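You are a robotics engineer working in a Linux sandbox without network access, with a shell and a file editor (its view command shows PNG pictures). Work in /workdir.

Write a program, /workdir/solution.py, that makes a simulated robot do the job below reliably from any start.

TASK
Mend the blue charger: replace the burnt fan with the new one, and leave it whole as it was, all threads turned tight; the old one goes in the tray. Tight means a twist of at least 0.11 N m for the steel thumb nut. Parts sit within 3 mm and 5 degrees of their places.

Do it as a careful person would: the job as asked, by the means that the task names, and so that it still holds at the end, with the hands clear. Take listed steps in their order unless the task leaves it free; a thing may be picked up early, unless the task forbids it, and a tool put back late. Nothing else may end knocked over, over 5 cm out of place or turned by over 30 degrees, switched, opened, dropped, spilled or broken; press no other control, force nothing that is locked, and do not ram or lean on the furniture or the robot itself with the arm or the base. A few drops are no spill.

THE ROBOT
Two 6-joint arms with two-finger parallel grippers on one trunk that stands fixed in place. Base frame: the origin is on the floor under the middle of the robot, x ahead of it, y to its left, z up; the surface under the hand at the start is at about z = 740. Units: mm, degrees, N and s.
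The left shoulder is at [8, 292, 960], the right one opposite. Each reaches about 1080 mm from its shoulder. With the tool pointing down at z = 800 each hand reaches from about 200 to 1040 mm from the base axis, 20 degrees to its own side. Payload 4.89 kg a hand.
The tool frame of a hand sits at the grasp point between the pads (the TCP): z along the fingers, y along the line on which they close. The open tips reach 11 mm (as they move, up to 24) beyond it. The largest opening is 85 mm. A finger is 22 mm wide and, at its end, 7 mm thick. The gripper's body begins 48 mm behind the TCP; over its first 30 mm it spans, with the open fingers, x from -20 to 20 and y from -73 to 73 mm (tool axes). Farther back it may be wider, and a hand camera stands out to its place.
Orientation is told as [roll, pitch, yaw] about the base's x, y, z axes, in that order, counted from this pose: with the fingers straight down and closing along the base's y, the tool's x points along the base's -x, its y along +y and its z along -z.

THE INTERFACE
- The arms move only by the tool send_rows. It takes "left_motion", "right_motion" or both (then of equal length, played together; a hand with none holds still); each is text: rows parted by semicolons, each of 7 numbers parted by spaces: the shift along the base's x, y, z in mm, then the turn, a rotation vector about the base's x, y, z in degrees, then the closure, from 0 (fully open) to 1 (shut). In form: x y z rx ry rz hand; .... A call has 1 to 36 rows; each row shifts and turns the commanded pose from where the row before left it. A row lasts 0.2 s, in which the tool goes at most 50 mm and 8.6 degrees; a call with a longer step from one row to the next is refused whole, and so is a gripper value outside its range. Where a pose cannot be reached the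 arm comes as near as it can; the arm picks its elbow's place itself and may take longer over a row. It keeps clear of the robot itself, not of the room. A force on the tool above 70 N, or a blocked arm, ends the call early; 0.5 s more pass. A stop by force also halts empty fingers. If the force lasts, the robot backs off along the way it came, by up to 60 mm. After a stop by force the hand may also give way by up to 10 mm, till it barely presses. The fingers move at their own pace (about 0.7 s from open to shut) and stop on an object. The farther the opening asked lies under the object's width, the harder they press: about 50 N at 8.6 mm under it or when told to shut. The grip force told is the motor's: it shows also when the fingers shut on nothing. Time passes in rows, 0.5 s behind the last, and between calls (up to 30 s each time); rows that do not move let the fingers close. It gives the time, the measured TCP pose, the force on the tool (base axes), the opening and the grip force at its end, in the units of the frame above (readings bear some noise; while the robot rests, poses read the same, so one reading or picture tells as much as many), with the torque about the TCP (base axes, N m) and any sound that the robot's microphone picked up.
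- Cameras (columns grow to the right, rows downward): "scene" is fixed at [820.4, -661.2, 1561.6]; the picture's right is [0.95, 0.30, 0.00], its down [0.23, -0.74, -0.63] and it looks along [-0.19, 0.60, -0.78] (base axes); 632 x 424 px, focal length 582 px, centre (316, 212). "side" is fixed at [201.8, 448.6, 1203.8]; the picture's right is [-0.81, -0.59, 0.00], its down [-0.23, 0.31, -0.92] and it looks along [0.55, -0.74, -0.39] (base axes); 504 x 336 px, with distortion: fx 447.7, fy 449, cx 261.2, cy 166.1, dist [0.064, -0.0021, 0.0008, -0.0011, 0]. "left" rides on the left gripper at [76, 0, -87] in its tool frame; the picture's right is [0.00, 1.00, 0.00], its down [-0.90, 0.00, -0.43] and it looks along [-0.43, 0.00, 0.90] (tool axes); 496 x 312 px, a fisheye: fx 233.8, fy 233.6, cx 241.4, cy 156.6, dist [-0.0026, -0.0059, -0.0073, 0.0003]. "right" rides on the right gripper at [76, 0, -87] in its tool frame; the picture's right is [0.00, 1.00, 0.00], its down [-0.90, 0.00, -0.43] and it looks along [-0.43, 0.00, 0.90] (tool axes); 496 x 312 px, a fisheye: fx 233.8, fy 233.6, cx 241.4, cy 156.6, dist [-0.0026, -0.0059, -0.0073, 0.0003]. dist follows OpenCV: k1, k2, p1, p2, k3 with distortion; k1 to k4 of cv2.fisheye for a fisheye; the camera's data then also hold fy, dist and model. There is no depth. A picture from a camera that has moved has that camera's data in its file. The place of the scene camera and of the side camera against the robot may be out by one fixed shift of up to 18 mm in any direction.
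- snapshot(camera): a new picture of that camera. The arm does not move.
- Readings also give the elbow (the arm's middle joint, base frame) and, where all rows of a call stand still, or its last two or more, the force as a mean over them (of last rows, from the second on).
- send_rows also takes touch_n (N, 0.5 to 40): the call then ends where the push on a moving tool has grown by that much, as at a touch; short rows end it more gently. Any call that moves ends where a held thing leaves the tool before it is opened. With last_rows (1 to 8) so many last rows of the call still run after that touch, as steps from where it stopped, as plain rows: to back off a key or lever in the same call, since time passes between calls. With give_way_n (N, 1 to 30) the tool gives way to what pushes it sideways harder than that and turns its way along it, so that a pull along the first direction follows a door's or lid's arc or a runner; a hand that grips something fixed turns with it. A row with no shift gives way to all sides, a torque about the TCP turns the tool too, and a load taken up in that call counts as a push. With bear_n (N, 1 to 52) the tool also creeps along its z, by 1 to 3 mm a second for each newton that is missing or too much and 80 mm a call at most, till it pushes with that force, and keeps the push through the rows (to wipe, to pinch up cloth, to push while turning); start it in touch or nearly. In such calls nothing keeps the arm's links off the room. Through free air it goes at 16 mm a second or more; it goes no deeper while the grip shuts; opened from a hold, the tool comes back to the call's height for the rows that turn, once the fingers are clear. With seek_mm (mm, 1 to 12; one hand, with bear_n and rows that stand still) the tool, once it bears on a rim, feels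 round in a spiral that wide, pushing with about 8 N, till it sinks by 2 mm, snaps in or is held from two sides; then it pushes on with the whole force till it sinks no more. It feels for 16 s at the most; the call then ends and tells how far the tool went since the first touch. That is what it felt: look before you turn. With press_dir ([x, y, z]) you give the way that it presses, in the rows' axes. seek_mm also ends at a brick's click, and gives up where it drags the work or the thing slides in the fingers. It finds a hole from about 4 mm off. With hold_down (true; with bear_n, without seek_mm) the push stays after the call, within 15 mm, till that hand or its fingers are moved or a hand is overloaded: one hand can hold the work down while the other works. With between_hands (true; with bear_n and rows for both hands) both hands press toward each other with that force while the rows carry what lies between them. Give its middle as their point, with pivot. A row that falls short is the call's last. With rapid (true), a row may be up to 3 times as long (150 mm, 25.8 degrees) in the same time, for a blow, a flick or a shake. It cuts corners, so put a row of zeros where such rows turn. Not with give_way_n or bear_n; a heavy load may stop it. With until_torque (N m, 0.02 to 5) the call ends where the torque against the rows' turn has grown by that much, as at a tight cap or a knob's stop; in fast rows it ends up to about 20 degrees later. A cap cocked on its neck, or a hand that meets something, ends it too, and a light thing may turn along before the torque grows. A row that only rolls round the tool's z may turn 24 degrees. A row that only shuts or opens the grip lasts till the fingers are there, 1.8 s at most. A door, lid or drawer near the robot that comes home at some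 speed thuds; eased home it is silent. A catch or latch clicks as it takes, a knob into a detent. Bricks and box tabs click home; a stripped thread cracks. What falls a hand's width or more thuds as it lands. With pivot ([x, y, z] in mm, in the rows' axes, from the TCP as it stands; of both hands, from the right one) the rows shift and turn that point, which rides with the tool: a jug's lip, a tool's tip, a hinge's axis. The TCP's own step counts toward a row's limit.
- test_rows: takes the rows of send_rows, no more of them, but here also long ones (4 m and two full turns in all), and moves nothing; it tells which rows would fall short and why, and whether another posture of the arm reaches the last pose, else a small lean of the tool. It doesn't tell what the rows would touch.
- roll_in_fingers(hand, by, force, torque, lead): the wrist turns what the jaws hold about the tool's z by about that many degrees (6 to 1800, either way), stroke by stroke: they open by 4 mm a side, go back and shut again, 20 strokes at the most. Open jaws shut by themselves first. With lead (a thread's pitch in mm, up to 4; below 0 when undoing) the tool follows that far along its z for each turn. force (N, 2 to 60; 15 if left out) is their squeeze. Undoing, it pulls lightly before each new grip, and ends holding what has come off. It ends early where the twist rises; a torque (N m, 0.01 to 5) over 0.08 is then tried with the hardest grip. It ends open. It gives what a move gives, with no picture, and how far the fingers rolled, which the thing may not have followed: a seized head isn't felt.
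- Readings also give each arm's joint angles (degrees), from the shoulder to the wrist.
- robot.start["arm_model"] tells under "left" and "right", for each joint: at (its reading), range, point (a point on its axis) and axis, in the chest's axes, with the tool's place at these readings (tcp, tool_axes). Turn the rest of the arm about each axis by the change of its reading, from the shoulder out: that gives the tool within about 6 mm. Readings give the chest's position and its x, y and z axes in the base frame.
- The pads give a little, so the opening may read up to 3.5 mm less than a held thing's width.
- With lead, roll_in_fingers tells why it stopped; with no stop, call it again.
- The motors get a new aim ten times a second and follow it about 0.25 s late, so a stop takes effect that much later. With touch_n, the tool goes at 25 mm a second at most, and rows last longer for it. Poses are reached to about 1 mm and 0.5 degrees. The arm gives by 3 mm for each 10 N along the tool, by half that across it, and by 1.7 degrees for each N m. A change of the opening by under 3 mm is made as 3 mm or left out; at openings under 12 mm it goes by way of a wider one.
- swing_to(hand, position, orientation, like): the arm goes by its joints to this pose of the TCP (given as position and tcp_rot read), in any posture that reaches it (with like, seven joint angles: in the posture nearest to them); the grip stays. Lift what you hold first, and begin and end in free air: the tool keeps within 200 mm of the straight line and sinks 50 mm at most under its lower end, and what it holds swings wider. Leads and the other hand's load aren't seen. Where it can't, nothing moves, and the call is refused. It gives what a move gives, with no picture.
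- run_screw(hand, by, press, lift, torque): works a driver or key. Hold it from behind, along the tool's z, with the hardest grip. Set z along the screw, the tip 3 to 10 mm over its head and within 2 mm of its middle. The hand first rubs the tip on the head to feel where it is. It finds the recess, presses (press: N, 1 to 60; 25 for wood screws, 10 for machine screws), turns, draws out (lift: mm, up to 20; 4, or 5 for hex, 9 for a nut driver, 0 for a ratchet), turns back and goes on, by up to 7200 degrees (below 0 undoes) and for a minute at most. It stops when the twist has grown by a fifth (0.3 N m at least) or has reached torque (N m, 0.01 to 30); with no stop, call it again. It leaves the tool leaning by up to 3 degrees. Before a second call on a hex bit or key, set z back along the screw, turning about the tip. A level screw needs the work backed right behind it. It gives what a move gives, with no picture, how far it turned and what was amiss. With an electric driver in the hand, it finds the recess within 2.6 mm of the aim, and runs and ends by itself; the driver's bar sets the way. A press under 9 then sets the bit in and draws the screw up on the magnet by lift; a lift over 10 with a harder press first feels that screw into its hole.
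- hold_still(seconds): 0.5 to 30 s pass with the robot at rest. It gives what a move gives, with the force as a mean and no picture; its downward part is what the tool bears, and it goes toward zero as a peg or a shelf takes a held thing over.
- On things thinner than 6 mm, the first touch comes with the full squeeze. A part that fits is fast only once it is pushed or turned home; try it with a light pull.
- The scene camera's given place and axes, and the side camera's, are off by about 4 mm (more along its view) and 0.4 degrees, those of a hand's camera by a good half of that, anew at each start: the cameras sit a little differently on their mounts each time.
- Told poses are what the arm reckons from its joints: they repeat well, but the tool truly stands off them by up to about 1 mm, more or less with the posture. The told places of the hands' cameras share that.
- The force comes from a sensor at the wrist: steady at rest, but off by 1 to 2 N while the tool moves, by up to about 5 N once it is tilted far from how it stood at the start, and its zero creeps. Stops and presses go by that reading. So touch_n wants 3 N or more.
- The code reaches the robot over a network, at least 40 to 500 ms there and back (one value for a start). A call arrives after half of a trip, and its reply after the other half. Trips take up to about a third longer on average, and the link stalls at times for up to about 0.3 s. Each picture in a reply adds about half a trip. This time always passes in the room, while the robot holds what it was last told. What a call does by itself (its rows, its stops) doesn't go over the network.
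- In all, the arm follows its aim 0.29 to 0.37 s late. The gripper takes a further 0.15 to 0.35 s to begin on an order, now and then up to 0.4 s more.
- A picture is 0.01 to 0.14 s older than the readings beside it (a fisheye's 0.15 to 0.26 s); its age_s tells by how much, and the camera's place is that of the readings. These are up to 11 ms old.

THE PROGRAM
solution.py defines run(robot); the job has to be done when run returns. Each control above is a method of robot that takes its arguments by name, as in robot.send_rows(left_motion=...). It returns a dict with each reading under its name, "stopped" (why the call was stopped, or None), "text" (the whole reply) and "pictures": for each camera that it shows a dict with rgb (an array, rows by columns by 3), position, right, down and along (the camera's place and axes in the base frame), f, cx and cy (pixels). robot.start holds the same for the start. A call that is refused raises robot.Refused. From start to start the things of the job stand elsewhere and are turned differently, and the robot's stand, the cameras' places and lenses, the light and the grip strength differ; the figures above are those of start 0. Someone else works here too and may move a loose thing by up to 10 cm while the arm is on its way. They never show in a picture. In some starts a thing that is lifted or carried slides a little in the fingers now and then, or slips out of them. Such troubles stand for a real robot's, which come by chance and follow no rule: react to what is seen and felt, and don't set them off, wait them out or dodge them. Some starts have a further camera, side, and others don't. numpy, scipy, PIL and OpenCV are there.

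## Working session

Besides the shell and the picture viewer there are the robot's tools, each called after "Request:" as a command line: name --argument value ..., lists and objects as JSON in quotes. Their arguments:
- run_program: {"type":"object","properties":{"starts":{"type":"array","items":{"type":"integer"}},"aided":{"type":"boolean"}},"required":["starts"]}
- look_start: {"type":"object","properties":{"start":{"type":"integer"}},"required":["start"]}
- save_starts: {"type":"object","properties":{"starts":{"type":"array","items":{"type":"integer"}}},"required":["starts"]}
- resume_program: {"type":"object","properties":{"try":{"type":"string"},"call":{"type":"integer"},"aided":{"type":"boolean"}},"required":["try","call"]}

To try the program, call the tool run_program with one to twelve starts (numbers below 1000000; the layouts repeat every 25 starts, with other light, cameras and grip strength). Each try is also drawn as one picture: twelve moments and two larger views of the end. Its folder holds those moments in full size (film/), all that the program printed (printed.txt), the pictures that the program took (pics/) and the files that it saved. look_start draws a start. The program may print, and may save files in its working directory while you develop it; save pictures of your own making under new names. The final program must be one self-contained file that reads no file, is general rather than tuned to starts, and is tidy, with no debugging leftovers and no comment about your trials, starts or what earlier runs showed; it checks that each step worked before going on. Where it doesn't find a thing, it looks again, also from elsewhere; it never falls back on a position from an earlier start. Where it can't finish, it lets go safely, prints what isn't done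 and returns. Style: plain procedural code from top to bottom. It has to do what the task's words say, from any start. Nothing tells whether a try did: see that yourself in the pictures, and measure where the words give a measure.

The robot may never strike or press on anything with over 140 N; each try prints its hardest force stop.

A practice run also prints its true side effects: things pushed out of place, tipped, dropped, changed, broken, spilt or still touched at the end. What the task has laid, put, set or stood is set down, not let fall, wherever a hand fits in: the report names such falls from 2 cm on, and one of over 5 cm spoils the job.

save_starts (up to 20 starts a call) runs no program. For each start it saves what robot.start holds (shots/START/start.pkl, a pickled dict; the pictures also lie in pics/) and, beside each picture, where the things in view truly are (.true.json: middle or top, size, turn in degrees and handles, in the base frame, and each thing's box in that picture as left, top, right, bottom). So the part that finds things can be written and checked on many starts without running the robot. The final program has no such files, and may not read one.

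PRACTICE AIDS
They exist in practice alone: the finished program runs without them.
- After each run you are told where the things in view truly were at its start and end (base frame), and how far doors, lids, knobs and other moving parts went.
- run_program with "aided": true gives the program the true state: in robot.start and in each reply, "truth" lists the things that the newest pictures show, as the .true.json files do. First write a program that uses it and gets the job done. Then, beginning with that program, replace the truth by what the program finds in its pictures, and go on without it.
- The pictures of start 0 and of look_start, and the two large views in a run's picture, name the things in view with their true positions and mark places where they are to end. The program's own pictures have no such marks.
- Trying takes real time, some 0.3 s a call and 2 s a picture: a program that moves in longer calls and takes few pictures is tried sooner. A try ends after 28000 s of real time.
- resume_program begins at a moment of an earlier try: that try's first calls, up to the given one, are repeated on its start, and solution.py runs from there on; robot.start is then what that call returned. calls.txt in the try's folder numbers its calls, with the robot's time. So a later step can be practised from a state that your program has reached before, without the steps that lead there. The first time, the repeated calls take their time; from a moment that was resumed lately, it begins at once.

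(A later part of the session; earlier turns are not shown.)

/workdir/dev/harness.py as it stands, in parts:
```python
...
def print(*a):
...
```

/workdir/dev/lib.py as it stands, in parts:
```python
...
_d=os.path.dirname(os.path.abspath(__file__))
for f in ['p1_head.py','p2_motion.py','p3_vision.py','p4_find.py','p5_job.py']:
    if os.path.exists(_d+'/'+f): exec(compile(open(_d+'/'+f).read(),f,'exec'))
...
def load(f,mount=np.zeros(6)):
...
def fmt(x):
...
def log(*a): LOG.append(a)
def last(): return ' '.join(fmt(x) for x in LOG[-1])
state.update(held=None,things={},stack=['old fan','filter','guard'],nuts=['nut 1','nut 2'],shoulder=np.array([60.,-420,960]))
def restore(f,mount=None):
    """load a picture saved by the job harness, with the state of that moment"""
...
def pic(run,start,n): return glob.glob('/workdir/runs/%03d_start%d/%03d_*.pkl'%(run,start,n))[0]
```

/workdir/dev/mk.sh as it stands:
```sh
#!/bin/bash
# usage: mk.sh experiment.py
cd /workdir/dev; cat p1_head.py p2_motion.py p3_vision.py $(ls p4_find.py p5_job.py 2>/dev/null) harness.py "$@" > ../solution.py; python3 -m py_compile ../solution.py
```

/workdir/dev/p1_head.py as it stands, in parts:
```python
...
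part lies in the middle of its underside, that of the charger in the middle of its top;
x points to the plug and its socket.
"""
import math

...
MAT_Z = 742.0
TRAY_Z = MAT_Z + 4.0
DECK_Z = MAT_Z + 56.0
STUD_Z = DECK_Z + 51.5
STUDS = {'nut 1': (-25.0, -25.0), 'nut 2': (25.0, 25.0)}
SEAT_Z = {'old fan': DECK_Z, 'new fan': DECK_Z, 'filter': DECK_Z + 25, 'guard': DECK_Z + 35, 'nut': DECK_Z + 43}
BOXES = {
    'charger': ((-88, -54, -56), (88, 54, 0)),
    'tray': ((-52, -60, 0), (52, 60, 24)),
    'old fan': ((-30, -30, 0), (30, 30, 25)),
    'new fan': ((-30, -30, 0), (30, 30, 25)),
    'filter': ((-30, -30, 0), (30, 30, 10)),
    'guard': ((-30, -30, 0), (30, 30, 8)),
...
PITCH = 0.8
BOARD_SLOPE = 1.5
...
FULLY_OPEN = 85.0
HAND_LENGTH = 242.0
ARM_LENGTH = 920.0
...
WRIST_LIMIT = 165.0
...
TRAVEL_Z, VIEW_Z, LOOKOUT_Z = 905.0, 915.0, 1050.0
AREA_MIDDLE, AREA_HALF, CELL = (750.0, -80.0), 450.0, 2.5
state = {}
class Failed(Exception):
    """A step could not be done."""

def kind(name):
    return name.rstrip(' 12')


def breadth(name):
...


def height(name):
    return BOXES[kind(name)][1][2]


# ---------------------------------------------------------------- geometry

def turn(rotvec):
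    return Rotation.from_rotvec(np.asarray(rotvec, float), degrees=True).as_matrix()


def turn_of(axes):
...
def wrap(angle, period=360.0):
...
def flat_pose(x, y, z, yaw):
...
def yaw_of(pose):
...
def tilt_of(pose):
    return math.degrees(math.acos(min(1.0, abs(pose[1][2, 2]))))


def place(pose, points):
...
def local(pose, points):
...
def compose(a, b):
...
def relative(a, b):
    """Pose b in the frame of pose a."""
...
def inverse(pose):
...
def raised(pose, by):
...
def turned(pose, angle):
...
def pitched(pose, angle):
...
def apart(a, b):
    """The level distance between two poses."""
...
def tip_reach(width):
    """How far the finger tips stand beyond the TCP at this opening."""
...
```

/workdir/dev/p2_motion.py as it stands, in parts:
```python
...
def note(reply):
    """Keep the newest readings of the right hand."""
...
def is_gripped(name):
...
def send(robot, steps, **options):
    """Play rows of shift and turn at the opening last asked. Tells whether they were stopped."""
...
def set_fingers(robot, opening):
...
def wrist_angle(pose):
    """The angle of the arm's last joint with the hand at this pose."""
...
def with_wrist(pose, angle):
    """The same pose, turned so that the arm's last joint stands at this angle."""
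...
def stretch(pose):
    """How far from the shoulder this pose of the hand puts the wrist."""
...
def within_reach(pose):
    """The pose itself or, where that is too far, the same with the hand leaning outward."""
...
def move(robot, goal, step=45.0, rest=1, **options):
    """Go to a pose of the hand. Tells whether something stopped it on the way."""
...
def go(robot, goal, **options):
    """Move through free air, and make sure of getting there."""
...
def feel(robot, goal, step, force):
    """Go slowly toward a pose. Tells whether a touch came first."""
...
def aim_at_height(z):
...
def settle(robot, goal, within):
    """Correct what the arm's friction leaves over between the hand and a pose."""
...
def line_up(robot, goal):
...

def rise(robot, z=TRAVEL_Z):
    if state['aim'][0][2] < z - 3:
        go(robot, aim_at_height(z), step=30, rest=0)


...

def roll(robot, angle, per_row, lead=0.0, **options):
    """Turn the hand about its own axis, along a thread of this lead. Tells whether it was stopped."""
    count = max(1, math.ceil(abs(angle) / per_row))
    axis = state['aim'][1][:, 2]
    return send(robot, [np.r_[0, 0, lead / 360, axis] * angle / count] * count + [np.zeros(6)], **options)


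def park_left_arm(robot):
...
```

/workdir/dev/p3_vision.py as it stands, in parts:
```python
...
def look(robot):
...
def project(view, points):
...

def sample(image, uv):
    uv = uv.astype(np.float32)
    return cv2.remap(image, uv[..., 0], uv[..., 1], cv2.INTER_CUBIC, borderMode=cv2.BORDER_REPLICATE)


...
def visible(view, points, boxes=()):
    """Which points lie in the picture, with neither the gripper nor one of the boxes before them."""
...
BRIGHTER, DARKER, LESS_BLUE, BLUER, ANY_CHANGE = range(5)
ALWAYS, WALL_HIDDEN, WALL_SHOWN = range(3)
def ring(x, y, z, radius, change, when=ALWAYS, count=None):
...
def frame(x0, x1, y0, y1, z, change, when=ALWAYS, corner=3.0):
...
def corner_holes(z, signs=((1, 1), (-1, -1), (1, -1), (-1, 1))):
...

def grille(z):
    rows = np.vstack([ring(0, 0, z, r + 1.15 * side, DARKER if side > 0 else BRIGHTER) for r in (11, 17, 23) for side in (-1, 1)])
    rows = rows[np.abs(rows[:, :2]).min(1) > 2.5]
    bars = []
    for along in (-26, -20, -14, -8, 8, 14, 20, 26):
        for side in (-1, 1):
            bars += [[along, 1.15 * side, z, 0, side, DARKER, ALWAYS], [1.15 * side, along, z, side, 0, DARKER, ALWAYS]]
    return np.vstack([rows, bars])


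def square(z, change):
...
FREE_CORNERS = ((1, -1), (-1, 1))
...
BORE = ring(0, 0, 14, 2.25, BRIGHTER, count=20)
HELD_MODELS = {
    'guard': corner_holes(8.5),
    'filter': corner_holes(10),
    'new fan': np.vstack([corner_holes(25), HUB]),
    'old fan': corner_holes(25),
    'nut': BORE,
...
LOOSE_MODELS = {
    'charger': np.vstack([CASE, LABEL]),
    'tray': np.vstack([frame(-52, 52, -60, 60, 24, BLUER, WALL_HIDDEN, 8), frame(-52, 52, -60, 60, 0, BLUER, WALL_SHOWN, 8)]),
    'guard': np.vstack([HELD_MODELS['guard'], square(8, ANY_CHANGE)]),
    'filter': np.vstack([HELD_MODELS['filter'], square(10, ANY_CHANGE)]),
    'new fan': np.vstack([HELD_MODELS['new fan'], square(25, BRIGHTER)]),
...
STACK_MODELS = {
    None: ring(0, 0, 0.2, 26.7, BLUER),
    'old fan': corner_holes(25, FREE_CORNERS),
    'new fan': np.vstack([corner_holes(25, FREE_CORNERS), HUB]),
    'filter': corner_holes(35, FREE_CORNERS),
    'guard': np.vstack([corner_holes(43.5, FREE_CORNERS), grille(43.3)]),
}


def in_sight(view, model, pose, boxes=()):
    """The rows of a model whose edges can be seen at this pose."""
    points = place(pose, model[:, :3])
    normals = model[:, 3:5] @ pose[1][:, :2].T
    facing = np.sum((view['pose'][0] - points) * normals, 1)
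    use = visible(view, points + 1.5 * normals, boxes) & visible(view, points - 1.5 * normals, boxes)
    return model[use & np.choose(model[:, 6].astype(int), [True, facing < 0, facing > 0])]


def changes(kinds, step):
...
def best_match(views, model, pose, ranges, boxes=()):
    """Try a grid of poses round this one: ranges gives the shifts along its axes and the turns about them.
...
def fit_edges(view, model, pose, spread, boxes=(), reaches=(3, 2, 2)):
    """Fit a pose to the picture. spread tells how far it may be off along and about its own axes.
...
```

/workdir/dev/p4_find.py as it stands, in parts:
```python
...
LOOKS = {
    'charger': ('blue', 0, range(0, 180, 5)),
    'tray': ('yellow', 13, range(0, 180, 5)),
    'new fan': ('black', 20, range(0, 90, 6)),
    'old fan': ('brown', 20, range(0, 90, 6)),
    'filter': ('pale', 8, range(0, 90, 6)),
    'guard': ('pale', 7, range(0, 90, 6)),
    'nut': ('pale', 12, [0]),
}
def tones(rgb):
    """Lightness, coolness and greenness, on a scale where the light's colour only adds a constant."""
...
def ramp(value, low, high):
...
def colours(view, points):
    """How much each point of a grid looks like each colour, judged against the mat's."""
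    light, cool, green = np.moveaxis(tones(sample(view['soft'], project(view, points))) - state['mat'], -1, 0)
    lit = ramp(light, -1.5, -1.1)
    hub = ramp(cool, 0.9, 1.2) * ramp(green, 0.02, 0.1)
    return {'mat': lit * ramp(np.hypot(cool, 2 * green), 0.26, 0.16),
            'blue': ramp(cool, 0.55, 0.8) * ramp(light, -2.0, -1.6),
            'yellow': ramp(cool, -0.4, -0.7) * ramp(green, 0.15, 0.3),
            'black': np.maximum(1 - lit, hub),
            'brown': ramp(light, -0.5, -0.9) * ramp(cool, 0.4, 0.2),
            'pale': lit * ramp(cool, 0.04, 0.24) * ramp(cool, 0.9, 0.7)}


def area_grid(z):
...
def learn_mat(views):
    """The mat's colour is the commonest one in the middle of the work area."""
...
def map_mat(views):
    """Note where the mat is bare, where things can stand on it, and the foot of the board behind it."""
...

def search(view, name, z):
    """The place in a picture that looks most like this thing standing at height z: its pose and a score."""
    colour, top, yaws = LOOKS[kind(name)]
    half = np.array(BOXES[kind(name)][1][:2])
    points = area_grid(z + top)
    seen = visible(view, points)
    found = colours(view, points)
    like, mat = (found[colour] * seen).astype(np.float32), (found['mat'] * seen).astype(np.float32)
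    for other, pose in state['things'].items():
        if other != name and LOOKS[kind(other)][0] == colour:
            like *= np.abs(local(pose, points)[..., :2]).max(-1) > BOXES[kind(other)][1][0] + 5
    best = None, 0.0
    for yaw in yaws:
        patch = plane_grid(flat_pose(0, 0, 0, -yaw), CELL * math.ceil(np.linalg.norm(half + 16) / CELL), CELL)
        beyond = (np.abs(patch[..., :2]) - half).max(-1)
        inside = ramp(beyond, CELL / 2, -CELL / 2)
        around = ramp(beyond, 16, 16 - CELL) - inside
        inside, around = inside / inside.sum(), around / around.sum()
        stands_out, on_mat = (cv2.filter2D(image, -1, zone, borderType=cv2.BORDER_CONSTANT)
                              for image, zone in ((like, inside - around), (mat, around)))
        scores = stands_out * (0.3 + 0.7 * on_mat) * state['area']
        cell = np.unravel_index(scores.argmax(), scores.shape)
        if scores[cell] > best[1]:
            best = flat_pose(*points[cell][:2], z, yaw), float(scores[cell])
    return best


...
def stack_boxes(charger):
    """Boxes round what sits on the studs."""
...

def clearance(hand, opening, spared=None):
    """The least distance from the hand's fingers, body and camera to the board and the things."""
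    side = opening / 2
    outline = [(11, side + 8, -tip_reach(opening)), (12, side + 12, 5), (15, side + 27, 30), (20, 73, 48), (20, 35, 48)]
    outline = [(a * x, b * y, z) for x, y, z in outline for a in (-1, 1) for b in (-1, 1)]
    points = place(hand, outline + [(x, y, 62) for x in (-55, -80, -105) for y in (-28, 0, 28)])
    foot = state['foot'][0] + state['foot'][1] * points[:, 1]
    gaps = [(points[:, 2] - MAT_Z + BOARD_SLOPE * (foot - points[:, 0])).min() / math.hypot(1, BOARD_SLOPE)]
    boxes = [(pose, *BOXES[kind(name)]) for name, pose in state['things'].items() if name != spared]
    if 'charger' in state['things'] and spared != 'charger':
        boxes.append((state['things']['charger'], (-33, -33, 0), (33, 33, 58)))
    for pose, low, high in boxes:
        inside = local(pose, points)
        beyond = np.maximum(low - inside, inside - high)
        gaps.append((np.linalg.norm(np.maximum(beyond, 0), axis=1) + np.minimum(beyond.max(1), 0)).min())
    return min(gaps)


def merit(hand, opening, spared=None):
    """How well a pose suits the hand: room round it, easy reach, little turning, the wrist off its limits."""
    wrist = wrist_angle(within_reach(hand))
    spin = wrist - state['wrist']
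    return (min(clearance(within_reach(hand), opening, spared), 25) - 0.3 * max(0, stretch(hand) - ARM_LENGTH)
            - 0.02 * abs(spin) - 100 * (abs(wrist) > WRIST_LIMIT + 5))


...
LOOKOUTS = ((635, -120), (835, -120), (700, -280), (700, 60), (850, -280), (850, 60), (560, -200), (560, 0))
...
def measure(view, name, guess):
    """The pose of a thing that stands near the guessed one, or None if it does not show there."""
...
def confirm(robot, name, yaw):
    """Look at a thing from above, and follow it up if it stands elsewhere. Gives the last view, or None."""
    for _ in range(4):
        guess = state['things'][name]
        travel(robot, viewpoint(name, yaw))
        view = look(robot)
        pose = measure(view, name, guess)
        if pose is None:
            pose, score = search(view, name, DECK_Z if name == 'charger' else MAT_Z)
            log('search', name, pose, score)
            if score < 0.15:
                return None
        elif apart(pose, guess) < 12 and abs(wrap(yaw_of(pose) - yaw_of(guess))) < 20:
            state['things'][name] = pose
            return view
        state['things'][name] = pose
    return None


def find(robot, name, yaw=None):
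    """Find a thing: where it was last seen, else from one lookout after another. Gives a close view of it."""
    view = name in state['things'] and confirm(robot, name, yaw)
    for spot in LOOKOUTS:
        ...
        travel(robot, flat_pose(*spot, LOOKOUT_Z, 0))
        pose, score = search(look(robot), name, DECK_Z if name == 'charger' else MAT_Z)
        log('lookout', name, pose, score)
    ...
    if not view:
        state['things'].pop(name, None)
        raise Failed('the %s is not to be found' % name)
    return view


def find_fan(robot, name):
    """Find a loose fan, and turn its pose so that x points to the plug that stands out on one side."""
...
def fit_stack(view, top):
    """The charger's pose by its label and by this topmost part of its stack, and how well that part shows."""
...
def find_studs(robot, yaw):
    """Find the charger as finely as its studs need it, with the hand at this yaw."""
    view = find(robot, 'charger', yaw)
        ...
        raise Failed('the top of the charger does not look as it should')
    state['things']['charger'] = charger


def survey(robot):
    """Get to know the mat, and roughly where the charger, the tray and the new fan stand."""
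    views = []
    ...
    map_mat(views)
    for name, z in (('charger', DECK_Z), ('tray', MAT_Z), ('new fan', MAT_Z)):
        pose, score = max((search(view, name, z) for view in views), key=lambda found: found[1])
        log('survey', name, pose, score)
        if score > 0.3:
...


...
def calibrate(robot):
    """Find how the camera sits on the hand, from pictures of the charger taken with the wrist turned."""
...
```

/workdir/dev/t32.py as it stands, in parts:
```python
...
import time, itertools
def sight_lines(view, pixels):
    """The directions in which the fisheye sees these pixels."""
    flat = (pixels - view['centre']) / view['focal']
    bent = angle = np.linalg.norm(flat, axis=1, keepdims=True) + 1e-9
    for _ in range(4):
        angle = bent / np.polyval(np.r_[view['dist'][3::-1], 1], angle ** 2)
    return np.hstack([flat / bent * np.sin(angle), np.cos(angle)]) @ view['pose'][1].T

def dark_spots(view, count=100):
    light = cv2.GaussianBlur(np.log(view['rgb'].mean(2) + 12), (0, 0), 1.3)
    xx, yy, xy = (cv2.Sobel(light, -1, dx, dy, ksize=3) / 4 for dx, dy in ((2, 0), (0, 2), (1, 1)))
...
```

View /workdir/v/a.png

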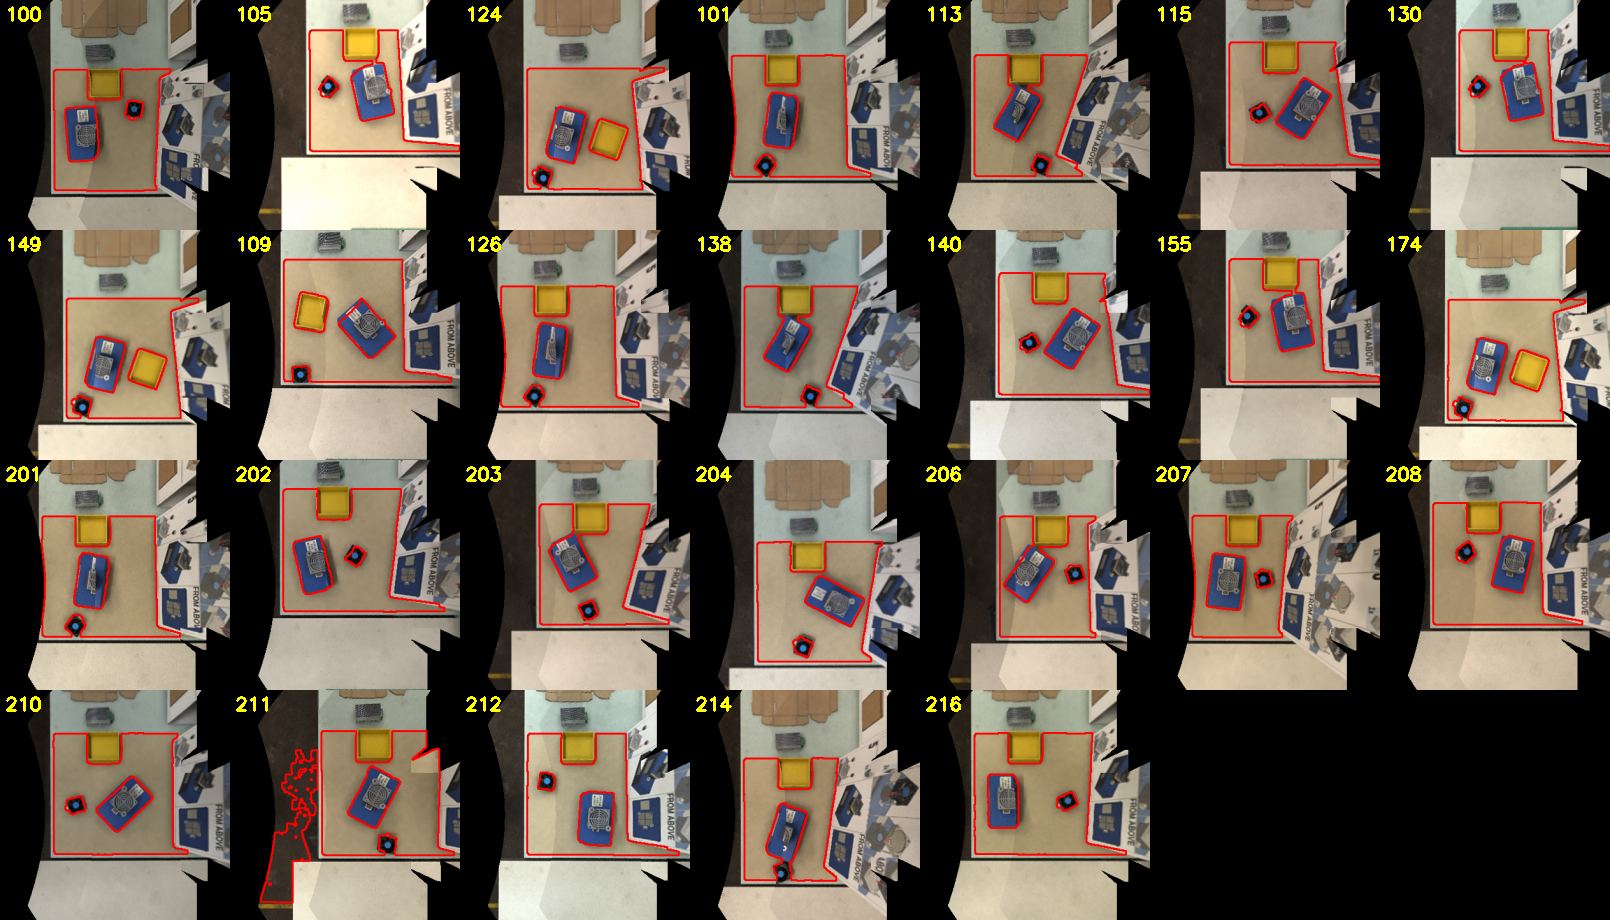

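```bash
cd /workdir/dev; python3 - <<'E'
def edit(f, pairs):
    s=open(f).read()
    for a,b in pairs:
        assert s.count(a)==1,(f,a,s.count(a))
        s=s.replace(a,b)
    open(f,'w').write(s)
def between(f,a,b,new):
    s=open(f).read(); i=s.index(a); j=s.index(b,i) if b else len(s)
    open(f,'w').write(s[:i]+new+s[j:])
edit('p1_head.py',[
("x points to the plug and its socket.\n\"\"\"\nimport math","x points to the plug and its socket. The guard and the filter under it are carried as one\npart, the cover, unless a mishap parts them.\n\"\"\"\nimport itertools\nimport math"),
("SEAT_Z = {'old fan': DECK_Z, 'new fan': DECK_Z, 'filter': DECK_Z + 25, 'guard': DECK_Z + 35, 'nut': DECK_Z + 43}",
 "SEAT_Z = {'old fan': DECK_Z, 'new fan': DECK_Z, 'cover': DECK_Z + 25, 'filter': DECK_Z + 25, 'guard': DECK_Z + 35,\n          'nut': DECK_Z + 43}"),
("    'filter': ((-30, -30, 0), (30, 30, 10)),","    'cover': ((-30, -30, 0), (30, 30, 18)),\n    'filter': ((-30, -30, 0), (30, 30, 10)),"),
('''def kind(name):
    return name.rstrip(' 12')
''','''class Missing(Exception):
    """A thing is nowhere to be found."""


def kind(name):
    return name.rstrip(' 12')


def members(name):
    return ['filter', 'guard'] if name == 'cover' else [name]
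'''),
('''    return BOXES[kind(name)][1][2]
''','''    return BOXES[kind(name)][1][2]


def corners(name):
    return np.array(list(itertools.product(*zip(*BOXES[kind(name)]))), float)
'''),
("math.acos(min(1.0, abs(pose[1][2, 2])))","math.acos(np.clip(pose[1][2, 2], -1, 1))"),
])
between('p2_motion.py','def rise(','def roll(','''def free_height():
    """The height at which the hand, with what it holds, passes over everything."""
    return TRAVEL_Z + 35 * bool(state['astray'])


def rise(robot):
    if state['aim'][0][2] < free_height() - 3:
        go(robot, aim_at_height(free_height()), step=30, rest=0)


def travel(robot, goal):
    """Go up, across and down to a pose in free air."""
    rise(robot)
    if goal[0][2] < free_height():
        go(robot, raised(goal, free_height() - goal[0][2]), rest=0)
    go(robot, goal)


''')
edit('p3_vision.py',[
('''def sample(image, uv):''','''def sight_lines(view, pixels):
    """The directions in which the hand's fisheye sees these pixels."""
    flat = (pixels - view['centre']) / view['focal']
    bent = angle = np.linalg.norm(flat, axis=1, keepdims=True) + 1e-9
    for _ in range(4):
        angle = bent / np.polyval(np.r_[view['dist'][3::-1], 1], angle ** 2)
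    return np.hstack([flat / bent * np.sin(angle), np.cos(angle)]) @ view['pose'][1].T


def sample(image, uv):'''),
("""HELD_MODELS = {
""","""HELD_MODELS = {
    'cover': corner_holes(18.5),
"""),
("""    'guard': np.vstack([HELD_MODELS['guard'], square(8, ANY_CHANGE)]),
""","""    'cover': np.vstack([HELD_MODELS['cover'], square(18, ANY_CHANGE)]),
    'guard': np.vstack([HELD_MODELS['guard'], square(8, ANY_CHANGE)]),
"""),
("""    'guard': np.vstack([corner_holes(43.5, FREE_CORNERS), grille(43.3)]),
}
""","""    'guard': np.vstack([corner_holes(43.5, FREE_CORNERS), grille(43.3)]),
}
STACK_MODELS['cover'] = STACK_MODELS['guard']
PLATE_FACE = np.vstack([corner_holes(0), frame(-30, 30, -30, 30, 0, ANY_CHANGE, corner=5)[::2],
                        ring(0, 0, 0, 26.7, ANY_CHANGE, count=40)])
NUT_SIDE = np.vstack([frame(-1, 7, -7.9, 7.9, 8, LESS_BLUE, corner=1), frame(-7, -1, -4, 4, 8, LESS_BLUE, corner=1)])
# The ways in which a nut stands on the mat: its edges, the yaws to try, and its pose in the model's frame.
NUT_STANCES = (
    (np.vstack([BORE, ring(0, 0, 14, 7.8, LESS_BLUE, WALL_HIDDEN, 60)]), 0, flat_pose(0, 0, 0, 0)),
    (np.vstack([BORE, ring(0, 0, 8, 7.8, LESS_BLUE, WALL_HIDDEN, 60)]), 0, pitched(flat_pose(0, 0, 14, 0), 180)),
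    (NUT_SIDE[(NUT_SIDE[:, 0] != -1) | (np.abs(NUT_SIDE[:, 1]) > 5)], range(-180, 180, 6), pitched(flat_pose(-7, 0, 8, 0), 90)),
)
"""),
('''def grille(z):
    rows = np.vstack([ring(0, 0, z, r + 1.15 * side, DARKER if side > 0 else BRIGHTER) for r in (11, 17, 23) for side in (-1, 1)])
''','''def grille(z):
    """The bars and rings of the guard, lighter than what lies behind them."""
    rows = np.vstack([ring(0, 0, z, r + 1.15 * side, DARKER if side > 0 else BRIGHTER) for r in (11, 17, 23) for side in (-1, 1)])
'''),
])
edit('p4_find.py',[
("""    'filter': ('pale', 8, range(0, 90, 6)),
    'guard': ('pale', 7, range(0, 90, 6)),
    'nut': ('pale', 12, [0]),""","""    'nut': ('pale', 11, [0]),"""),
("""    return {'mat': lit * ramp(np.hypot(cool, 2 * green), 0.26, 0.16),""","""    return {'mat': ramp(light, -0.9, -0.6) * ramp(np.hypot(cool, 2 * green), 0.26, 0.16),"""),
("""def search(view, name, z):
    \"\"\"The place in a picture that looks most like this thing standing at height z: its pose and a score.\"\"\"
    colour, top, yaws = LOOKS[kind(name)]
    half = np.array(BOXES[kind(name)][1][:2])
    points = area_grid(z + top)
    seen = visible(view, points)
    found = colours(view, points)
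    like, mat = (found[colour] * seen).astype(np.float32), (found['mat'] * seen).astype(np.float32)
    for other, pose in state['things'].items():
        if other != name and LOOKS[kind(other)][0] == colour:
""","""def search(views, name):
    \"\"\"The place in the views that looks most like this thing standing on the mat: its pose and a score.\"\"\"
    colour, top, yaws = LOOKS[kind(name)]
    half, z = np.array(BOXES[kind(name)][1][:2]), MAT_Z - BOXES[kind(name)][0][2]
    points = area_grid(z + top)
    seen = np.array([visible(view, points) for view in views])
    found = [colours(view, points) for view in views]
    like, mat = ((np.sum([each[key] for each in found] * seen, 0) / np.maximum(seen.sum(0), 1)).astype(np.float32)
                 for key in (colour, 'mat'))
    for other, pose in state['things'].items():
        if kind(name) == 'nut' and other not in state['astray'] and other not in ('charger', 'tray'):
"""),
("search(view, name, DECK_Z if name == 'charger' else MAT_Z)","search([view], name)"),
("search(look(robot), name, DECK_Z if name == 'charger' else MAT_Z)","search([look(robot)], name)"),
("""    for name, z in (('charger', DECK_Z), ('tray', MAT_Z), ('new fan', MAT_Z)):
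        pose, score = max((search(view, name, z) for view in views), key=lambda found: found[1])
""","""    for name in ('charger', 'tray', 'new fan'):
        pose, score = search(views, name)
"""),
("""        state['things'].pop(name, None)
        raise Failed('the %s is not to be found' % name)""","""        raise Missing('the %s is not to be found' % name)"""),
])
between('p4_find.py','def clearance(','def merit(','''def clearance(hand, opening, spared=None):
    """The least distance from the fingers, the hand, its camera and the wrist to the board and the things."""
    side, tip = opening / 2, tip_reach(opening)
    outline = [(11, side, -tip), (11, side + 8, -tip), (12, side + 12, 5), (15, side + 27, 30), (20, 73, 48), (20, 35, 48)]
    outline = [(a * x, b * y, z) for x, y, z in outline for a in (-1, 0, 1) for b in (-1, 1)]
    outline += [(x, y, 62) for x in (-55, -80, -105) for y in (-28, 0, 28)]
    points = place(hand, outline + [(0, 0, z) for z in (110, 175, HAND_LENGTH)])
    inward = (state['shoulder'] - points[-1]) * (1, 1, 0)
    points = np.vstack([points, points[-1] + 100 * inward / np.linalg.norm(inward)])
    radii = np.r_[np.zeros(len(outline)), 48, 55, 70, 70]
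    foot = state['foot'][0] + state['foot'][1] * points[:, 1]
    gaps = [(points[:, 2] - MAT_Z + BOARD_SLOPE * (foot - points[:, 0])) / math.hypot(1, BOARD_SLOPE)]
    boxes = [(pose, *BOXES[kind(name)]) for name, pose in state['things'].items() if name != spared]
    if 'charger' in state['things'] and spared != 'charger':
        charger = state['things']['charger']
        boxes += stack_boxes(charger) + [(charger, np.r_[stud, 0] - 5, np.r_[stud, 48] + 5) for stud in STUDS.values()]
    for pose, low, high in boxes:
        inside = local(pose, points)
        beyond = np.maximum(low - inside, inside - high)
        gaps.append(np.linalg.norm(np.maximum(beyond, 0), axis=1) + np.minimum(beyond.max(1), 0))
    return float(np.min(gaps - radii))


''')
edit('p4_find.py',[('''    return (min(clearance(within_reach(hand), opening, spared), 25) - 0.3 * max(0, stretch(hand) - ARM_LENGTH)
            - 0.02 * abs(spin) - 100 * (abs(wrist) > WRIST_LIMIT + 5))''','''    return (min(room, 25) + 12 * min(room, 0) - 0.3 * max(0, stretch(hand) - ARM_LENGTH)
            - 0.02 * abs(wrist - state['wrist']) - 100 * (abs(wrist) > WRIST_LIMIT + 5))'''),
('''    wrist = wrist_angle(within_reach(hand))
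    spin = wrist - state['wrist']
''','''    reached = within_reach(hand)
    wrist, room = wrist_angle(reached), clearance(reached, opening, spared)
''')])
open('p4b_stray.py','w').write('''

# ---------------------------------------------------------------- finding what has fallen or been pushed

def circle_round(robot, spot, radius, z):
    """Pictures of a spot from all sides, taken higher up where the hand needs the room."""
    set_fingers(robot, FULLY_OPEN)
    views = []
    for wrist in math.copysign(1, state['wrist']) * np.arange(157.5, -160, -45):
        hand = compose(with_wrist(flat_pose(*spot[:2], z, 0), wrist), flat_pose(-radius, 0, 0, 0))
        while clearance(within_reach(hand), FULLY_OPEN) < 22:
            hand = raised(hand, 10)
        if stretch(within_reach(hand)) <= ARM_LENGTH:
            (go if views else travel)(robot, hand)
            views.append(look(robot))
    return views


def dark_spots(view):
    """The directions in which a view shows small dark spots."""
    light = cv2.GaussianBlur(np.log(view['rgb'].mean(2) + 30), (0, 0), 0.9)
    rims = [cv2.circle(np.zeros((9, 9), np.uint8), (4, 4), radius, 1) for radius in (3, 4)]
    depth = np.max([cv2.erode(light, rim) for rim in rims], 0) - light
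    middles = []
    for row, col in zip(*np.nonzero((depth == cv2.dilate(depth, np.ones((5, 5)))) & (depth > 0.035))):
        patch = cv2.getRectSubPix(light, (7, 7), (float(col), float(row)))
        weight = np.maximum(0, light[row, col] + 0.7 * depth[row, col] - patch)
        middles.append([col, row] + np.array([weight.sum(0), weight.sum(1)]) @ np.arange(-3, 4) / weight.sum())
    lines = sight_lines(view, np.reshape(middles, (-1, 2)))
    return lines[visible(view, view['pose'][0] + 150 * lines)]


def spots_in_space(a, b):
    """The points over the table at which two views both show a dark spot."""
    lines_a, lines_b = dark_spots(a)[:, None], dark_spots(b)[None]
    base, normal = b['pose'][0] - a['pose'][0], np.cross(lines_a, lines_b)
    size = np.sum(normal ** 2, -1) + 1e-9
    far = np.sum(np.cross(base, lines_b) * normal, -1) / size
    points = a['pose'][0] + far[..., None] * lines_a + normal * (normal @ base / size / 2)[..., None]
    meet = (np.abs(normal @ base) < 1.3 * np.sqrt(size)) & (far > 50) & (far < 400)
    return points[meet & (points[..., 2] > MAT_Z - 4) & (points[..., 2] < STUD_Z + 40)]


def square_faces(a, b):
    """Poses of faces whose corner holes two views may show: three holes, or the upper two of a plate on edge."""
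    points = spots_in_space(a, b)
    gaps = np.linalg.norm(points[:, None] - points, axis=-1)
    side, diagonal, high = np.abs(gaps - 50) < 2, np.abs(gaps - 70.7) < 2, np.abs(points[:, 2] - MAT_Z - 55) < 2.5
    holes = [points[[i, k, j]] for i, j in np.argwhere(np.triu(diagonal)) for k in np.flatnonzero(side[i] & side[j])]
    holes += [(points[i], points[k], points[k] - (0, 0, 50)) for i, k in np.argwhere(np.triu(side) & high & high[:, None])]
    for first, corner, last in holes:
        normal = np.cross(first - corner, last - corner)
        normal *= np.sign(normal @ (a['pose'][0] - corner)) / 50
        yield (first + last) / 2, Rotation.align_vectors([normal, first - corner], [[0, 0, 50], [50, 0, 0]])[0].as_matrix()


def plates_in(views):
    """The poses of the guard and the filter, as far as the views show them, however they lie."""
    def before(face):
        return [view for view in views if local(face, view['pose'][0])[2] > 0.35 * math.dist(face[0], view['pose'][0])]

    faces = [best_match(pair, PLATE_FACE, face, [0] * 6) for pair in zip(views, views[1:] + views[:1])
             for face in square_faces(*pair) if len(before(face)) > 1]
    plates, near, bars = {}, (-0.8, 0, 0.8), grille(0)
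    any_bars = np.where(np.arange(7) == 5, ANY_CHANGE, bars)
    for face, score in sorted(faces, key=lambda found: -found[1])[:60]:
        if score < 0.5:
            break
        face, _ = best_match(before(face), PLATE_FACE, face, [near, near, near, 0, 0, 0])
        flush, deep = (np.mean([abs(best_match([view], bars, face, [0, 0, z, 0, 0, 0])[1]) for view in before(face)] or [0])
                       for z in (0, -7.5))
        if max(flush, deep) > 0.2:
            plates.setdefault('guard', compose(face, flat_pose(0, 0, -8.5, 0)) if flush > deep else pitched(face, 180))
        elif best_match(before(face), any_bars, face, [0] * 6)[1] < 0.3:
            plates.setdefault('filter', compose(face, flat_pose(0, 0, -10, 0)))
    return plates


def nut_in(robot, views, nut):
    """The pose of a nut that the views show, upright or not, from a closer look at it."""
    guess, score = search(views, nut)
    log('nut search', guess, score)
    if score < 0.2:
        return {}
    views, near = circle_round(robot, guess[0], 0, MAT_Z + 88), range(-6, 7)
    found = [(*best_match(views, model, guess, [near, near, 0, 0, 0, yaws]), stance) for model, yaws, stance in NUT_STANCES]
    log('nut stances', *[each for match in found for each in match[:2]])
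    pose, score, stance = max(found, key=lambda match: match[1])
    return {nut: compose(pose, stance)} if score > 0.27 else {}


def locate(robot):
    """Find a stray part, round where it was lost or else all over the mat. Of several, gives the highest."""
    lost = sorted(state['astray'])
    for spot in [state['things'][name][0] for name in lost] + [state['things']['charger'][0], *LOOKOUTS]:
        views = circle_round(robot, spot, *((0, VIEW_Z) if kind(lost[0]) == 'nut' else (90, TRAVEL_Z)))
        if len(views) < 2:
            continue
        found = nut_in(robot, views, lost[0]) if kind(lost[0]) == 'nut' else plates_in(views)
        found = {name: pose for name, pose in found.items() if name in lost}
        log('located', *[each for name, pose in found.items() for each in (name, pose, tilt_of(pose))])
        if found:
            state['things'].update(found)
            return max(found, key=lambda name: place(found[name], corners(name))[:, 2].max())
    raise Missing('the %s is not to be found' % ' or the '.join(lost))
''')
E
sed -i 's/\$(ls p4_find.py p5_job.py 2>\/dev\/null)/p4_find.py p4b_stray.py p5_job.py/' mk.sh; sed -i "s/'p4_find.py','p5_job.py'/'p4_find.py','p4b_stray.py','p5_job.py'/; s/state.update(held=None,/state.update(astray=set(),done=set(),tried=[],held=None,/" lib.py
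cat > p5_job.py <<'E'


# ---------------------------------------------------------------- taking and holding

GRIP_DEPTH = {'old fan': 26.0, 'new fan': 26.0, 'cover': 19.0, 'filter': 19.0, 'guard': 19.0, 'nut': 25.5}
LEAN_BACK, LEAN_OVER = -32.0, 62.0


def open_width(name):
    return breadth(name) + 12


def seat(name):
    """The pose that a part has in the whole charger."""
    return compose(state['things']['charger'], flat_pose(*STUDS.get(name, (0, 0)), SEAT_Z[kind(name)] - DECK_Z, 0))


def grip_on(name, part, angle=0):
    """The hand's pose for gripping an upright part, turned against it by an angle."""
    return turned(raised(part, GRIP_DEPTH[kind(name)]), angle)


def grip_angles(name):
    """The turns against a loose part at which it may be gripped. The cover, gripped crosswise, gets squared up."""
    return {'nut': range(0, 360, 30), 'cover': (90, 270)}.get(kind(name), range(0, 360, 180 if 'fan' in name else 90))


def lowest(name, pose):
    """The height of a part's lowest point."""
    return place(pose, corners(name))[:, 2].min()


def hand_for(target):
    """The hand's pose that brings the held part to a target, with its lowest point at the target's height."""
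    hand = within_reach(compose(target, inverse(state['grip'])))
    part = compose(hand, state['grip'])
    return hand[0] + np.r_[(target[0] - part[0])[:2], target[0][2] - lowest(state['held'], part)], hand[1]


def shut_on(robot, name):
    set_fingers(robot, 0)
    if not -4 < state['width'] - breadth(name) < 2.5:
        raise Failed('the fingers missed the %s' % name)


def grasp(robot, name, hand, above):
    """Lower the open fingers round a part from so far above, and shut them."""
    line_up(robot, raised(hand, above))
    if feel(robot, aim_at_height(hand[0][2] + state['aim'][0][2] - state['hand'][0][2]), 3, 5):
        raise Failed('the fingers met something beside the %s' % name)
    shut_on(robot, name)


def forget(name):
    """Note that a part is no longer where it was."""
    state['things'].pop(name, None)
    for key in ('stack', 'nuts', 'done'):
        state[key] = [other for other in state[key] if other not in members(name)]


def hold(name, grip):
    forget(name)
    state.update(held=name, grip=grip)


def draw_up(robot, by):
    """Go up, at first so far with a light pull only."""
    if feel(robot, raised(state['aim'], by), 3, 25):
        raise Failed('something holds the hand down')
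    rise(robot)


def release(robot):
    name, state['held'] = state['held'], None
    set_fingers(robot, open_width(name))


def filter_shows(view, cover):
    """Whether the white wall of the filter shows under the guard."""
    walls = [max((turned(cover, angle) for angle in range(0, 360, 90)), key=lambda pose: local(pose, view['pose'][0])[0])]
    tone = [np.median(tones(sample(view['soft'], project(view, place(walls[0], [[(30, y, z) for y in range(-20, 21, 4)]]))))[0], 0) - state['mat'] for z in (14.5, 5, -5)]
    log('walls', *tone)
    return True


def measure_grip(robot):
    """See how the held part sits in the fingers now. Gives the view."""
    name, hand, view = state['held'], state['hand'], look(robot)
    model, boxes, view['boxes'] = HELD_MODELS[kind(name)], view['boxes'], []
    quarter = 90 * round(yaw_of(state['grip']) / 90)
    pose = compose(hand, flat_pose(state['grip'][0][0] * (kind(name) == 'nut'), 0, -GRIP_DEPTH[kind(name)], 0))
    if kind(name) == 'nut':
        pose, score = best_match([view], model, pose, [0, 0, np.arange(-9, 5, 0.5), 0, 0, 0])
        pose, share = fit_edges(view, model, pose, [0, 0.3, 1, 0, 0, 0], reaches=(2, 2))
    else:
        pose, score = best_match([view], model, pose, [range(-8, 9), [-0.8, 0, 0.8], range(-16, 5), 0, range(-12, 13, 3), 0])
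        pose, share = fit_edges(view, model, pose, [2, 1, 2, 0.5, 3, 1])
        grip = relative(hand, pose)
        if tilt_of(grip) < 1.2:
            pose, share = fit_edges(view, model, compose(hand, flat_pose(*grip[0], yaw_of(grip))), [2, 1, 2, 0, 0, 1])
    log('grip', name, relative(hand, pose), tilt_of(relative(hand, pose)), score, share)
    if score < 0.6 or share < 0.3:
        raise Failed('the %s does not sit right in the fingers' % name)
    state['grip'] = turned(relative(hand, pose), quarter)
    if name == 'cover' and not filter_shows(view, pose):
        raise Failed('the filter is gone from under the guard')
    view['boxes'] = boxes
    return view


def check_unmoved(view, name):
    """Make sure that a thing stands where it stood. Gives its pose in this view."""
    pose = measure(view, name, state['things'][name])
    if pose is None or apart(pose, state['things'][name]) > 3.5:
        raise Failed('the %s has moved' % name)
    return pose


def pick_up(robot, name):
    """Pick a loose part up, with a grip that also suits its place on the charger."""
    def worth(angle):
        at_seat = 0 if kind(name) == 'nut' else merit(grip_on(name, seat(name), angle), breadth(name), 'charger')
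        return merit(grip_on(name, state['things'][name], angle), open_width(name), name) + at_seat

    if 'fan' in name:
        find_fan(robot, name)
    angle = max(grip_angles(name), key=worth)
    set_fingers(robot, open_width(name))
    travel(robot, raised(grip_on(name, state['things'][name], angle), height(name) + 20))
    part = check_unmoved(look(robot), name)
    grasp(robot, name, grip_on(name, part, angle), height(name) + 8)
    grip = relative(state['hand'], part)
    hold(name, flat_pose(grip[0][0], 0, grip[0][2], 0 if kind(name) == 'nut' else -angle))
    rise(robot)


def lift_off(robot, name):
    """Draw the topmost part up off the studs."""
    angle = max((0, 180), key=lambda angle: merit(grip_on(name, seat(name), angle), open_width(name), 'charger'))
    find_studs(robot, yaw_of(seat(name)) + angle)
    part = seat(name)
    set_fingers(robot, open_width(name))
    travel(robot, raised(grip_on(name, part, angle), STUD_Z - part[0][2] + 15))
    check_unmoved(look(robot), 'charger')
    grasp(robot, name, grip_on(name, part, angle), height(name) + 8)
    hold(name, relative(grip_on(name, part, angle), part))
    draw_up(robot, STUD_Z + 6 - part[0][2])


def regrip(robot, nut, wrist):
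    """Open, turn the wrist back to this angle, and shut on the nut again, with the finger tips clear of the guard."""
    set_fingers(robot, breadth(nut) + 9)
    z = max(state['hand'][0][2], grip_on(nut, seat(nut))[0][2] + 0.8)
    if z > state['hand'][0][2] + 1:
        move(robot, raised(state['aim'], z - state['hand'][0][2]))
    roll(robot, state['wrist'] - wrist, 23.5)
    settle(robot, within_reach(flat_pose(*seat(nut)[0][:2], z, yaw_of(state['hand']))), 0.5)
    shut_on(robot, nut)


def comes_free(robot):
    """Pull lightly at the gripped nut. If its thread holds it, go back."""
    before = state['aim']
    held_fast = feel(robot, raised(before, 10), 1, 4)
    log('pull', held_fast)
    if held_fast:
        move(robot, before)
    return not held_fast


def unscrew(robot, nut):
    """Turn a nut off its stud, stroke by stroke, and lift it."""
    find_studs(robot, yaw_of(with_wrist(seat(nut), WRIST_LIMIT)))
    hand = with_wrist(grip_on(nut, seat(nut)), WRIST_LIMIT)
    set_fingers(robot, open_width(nut))
    travel(robot, raised(hand, 25))
    check_unmoved(look(robot), 'charger')
    grasp(robot, nut, hand, 22)
    for stroke in range(14):
        if stroke:
            regrip(robot, nut, WRIST_LIMIT)
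        roll(robot, state['wrist'] + WRIST_LIMIT, 20 if stroke else 10, PITCH * (stroke < 7))
        if stroke >= 6 and comes_free(robot):
            hold(nut, flat_pose(0, 0, -GRIP_DEPTH['nut'], 0))
            rise(robot)
            return
    raise Failed('the %s does not come off' % nut)


def stance(grip):
    """How nearly upright a part gripped so can be stood on the mat: its tilt, and the hand's pitch for that."""
    upright = math.degrees(math.atan2(-grip[1][0, 2], grip[1][2, 2]))
    tilt = next(tilt for tilt in (0, 90, -90, 180) if LEAN_BACK <= wrap(upright + tilt) <= LEAN_OVER + 10 * (tilt == 0))
    return abs(tilt), min(wrap(upright + tilt), LEAN_OVER)


def any_grips(name):
    """Ways to grip a part however it lies, as deep as lets the tips pass neither the surface under it now
    nor the mat when it is stood again. Each is the hand's pose, the grip and how good a hold it gives."""
    tip, half = tip_reach(breadth(name) - 3), breadth(name) / 2
    tips = np.array([(x, y, -tip) for x in (-11, 11) for y in (-half - 8, half + 8)])
    gripped = [(x, 0, z) for x in range(-26, 27, 2) for z in (0, height(name))]
    if kind(name) == 'nut':
        gripped = [(0, 0, z) for z in range(6, 15)]
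    for angle, pitch in itertools.product(grip_angles(name), range(-180, 180, 10)):
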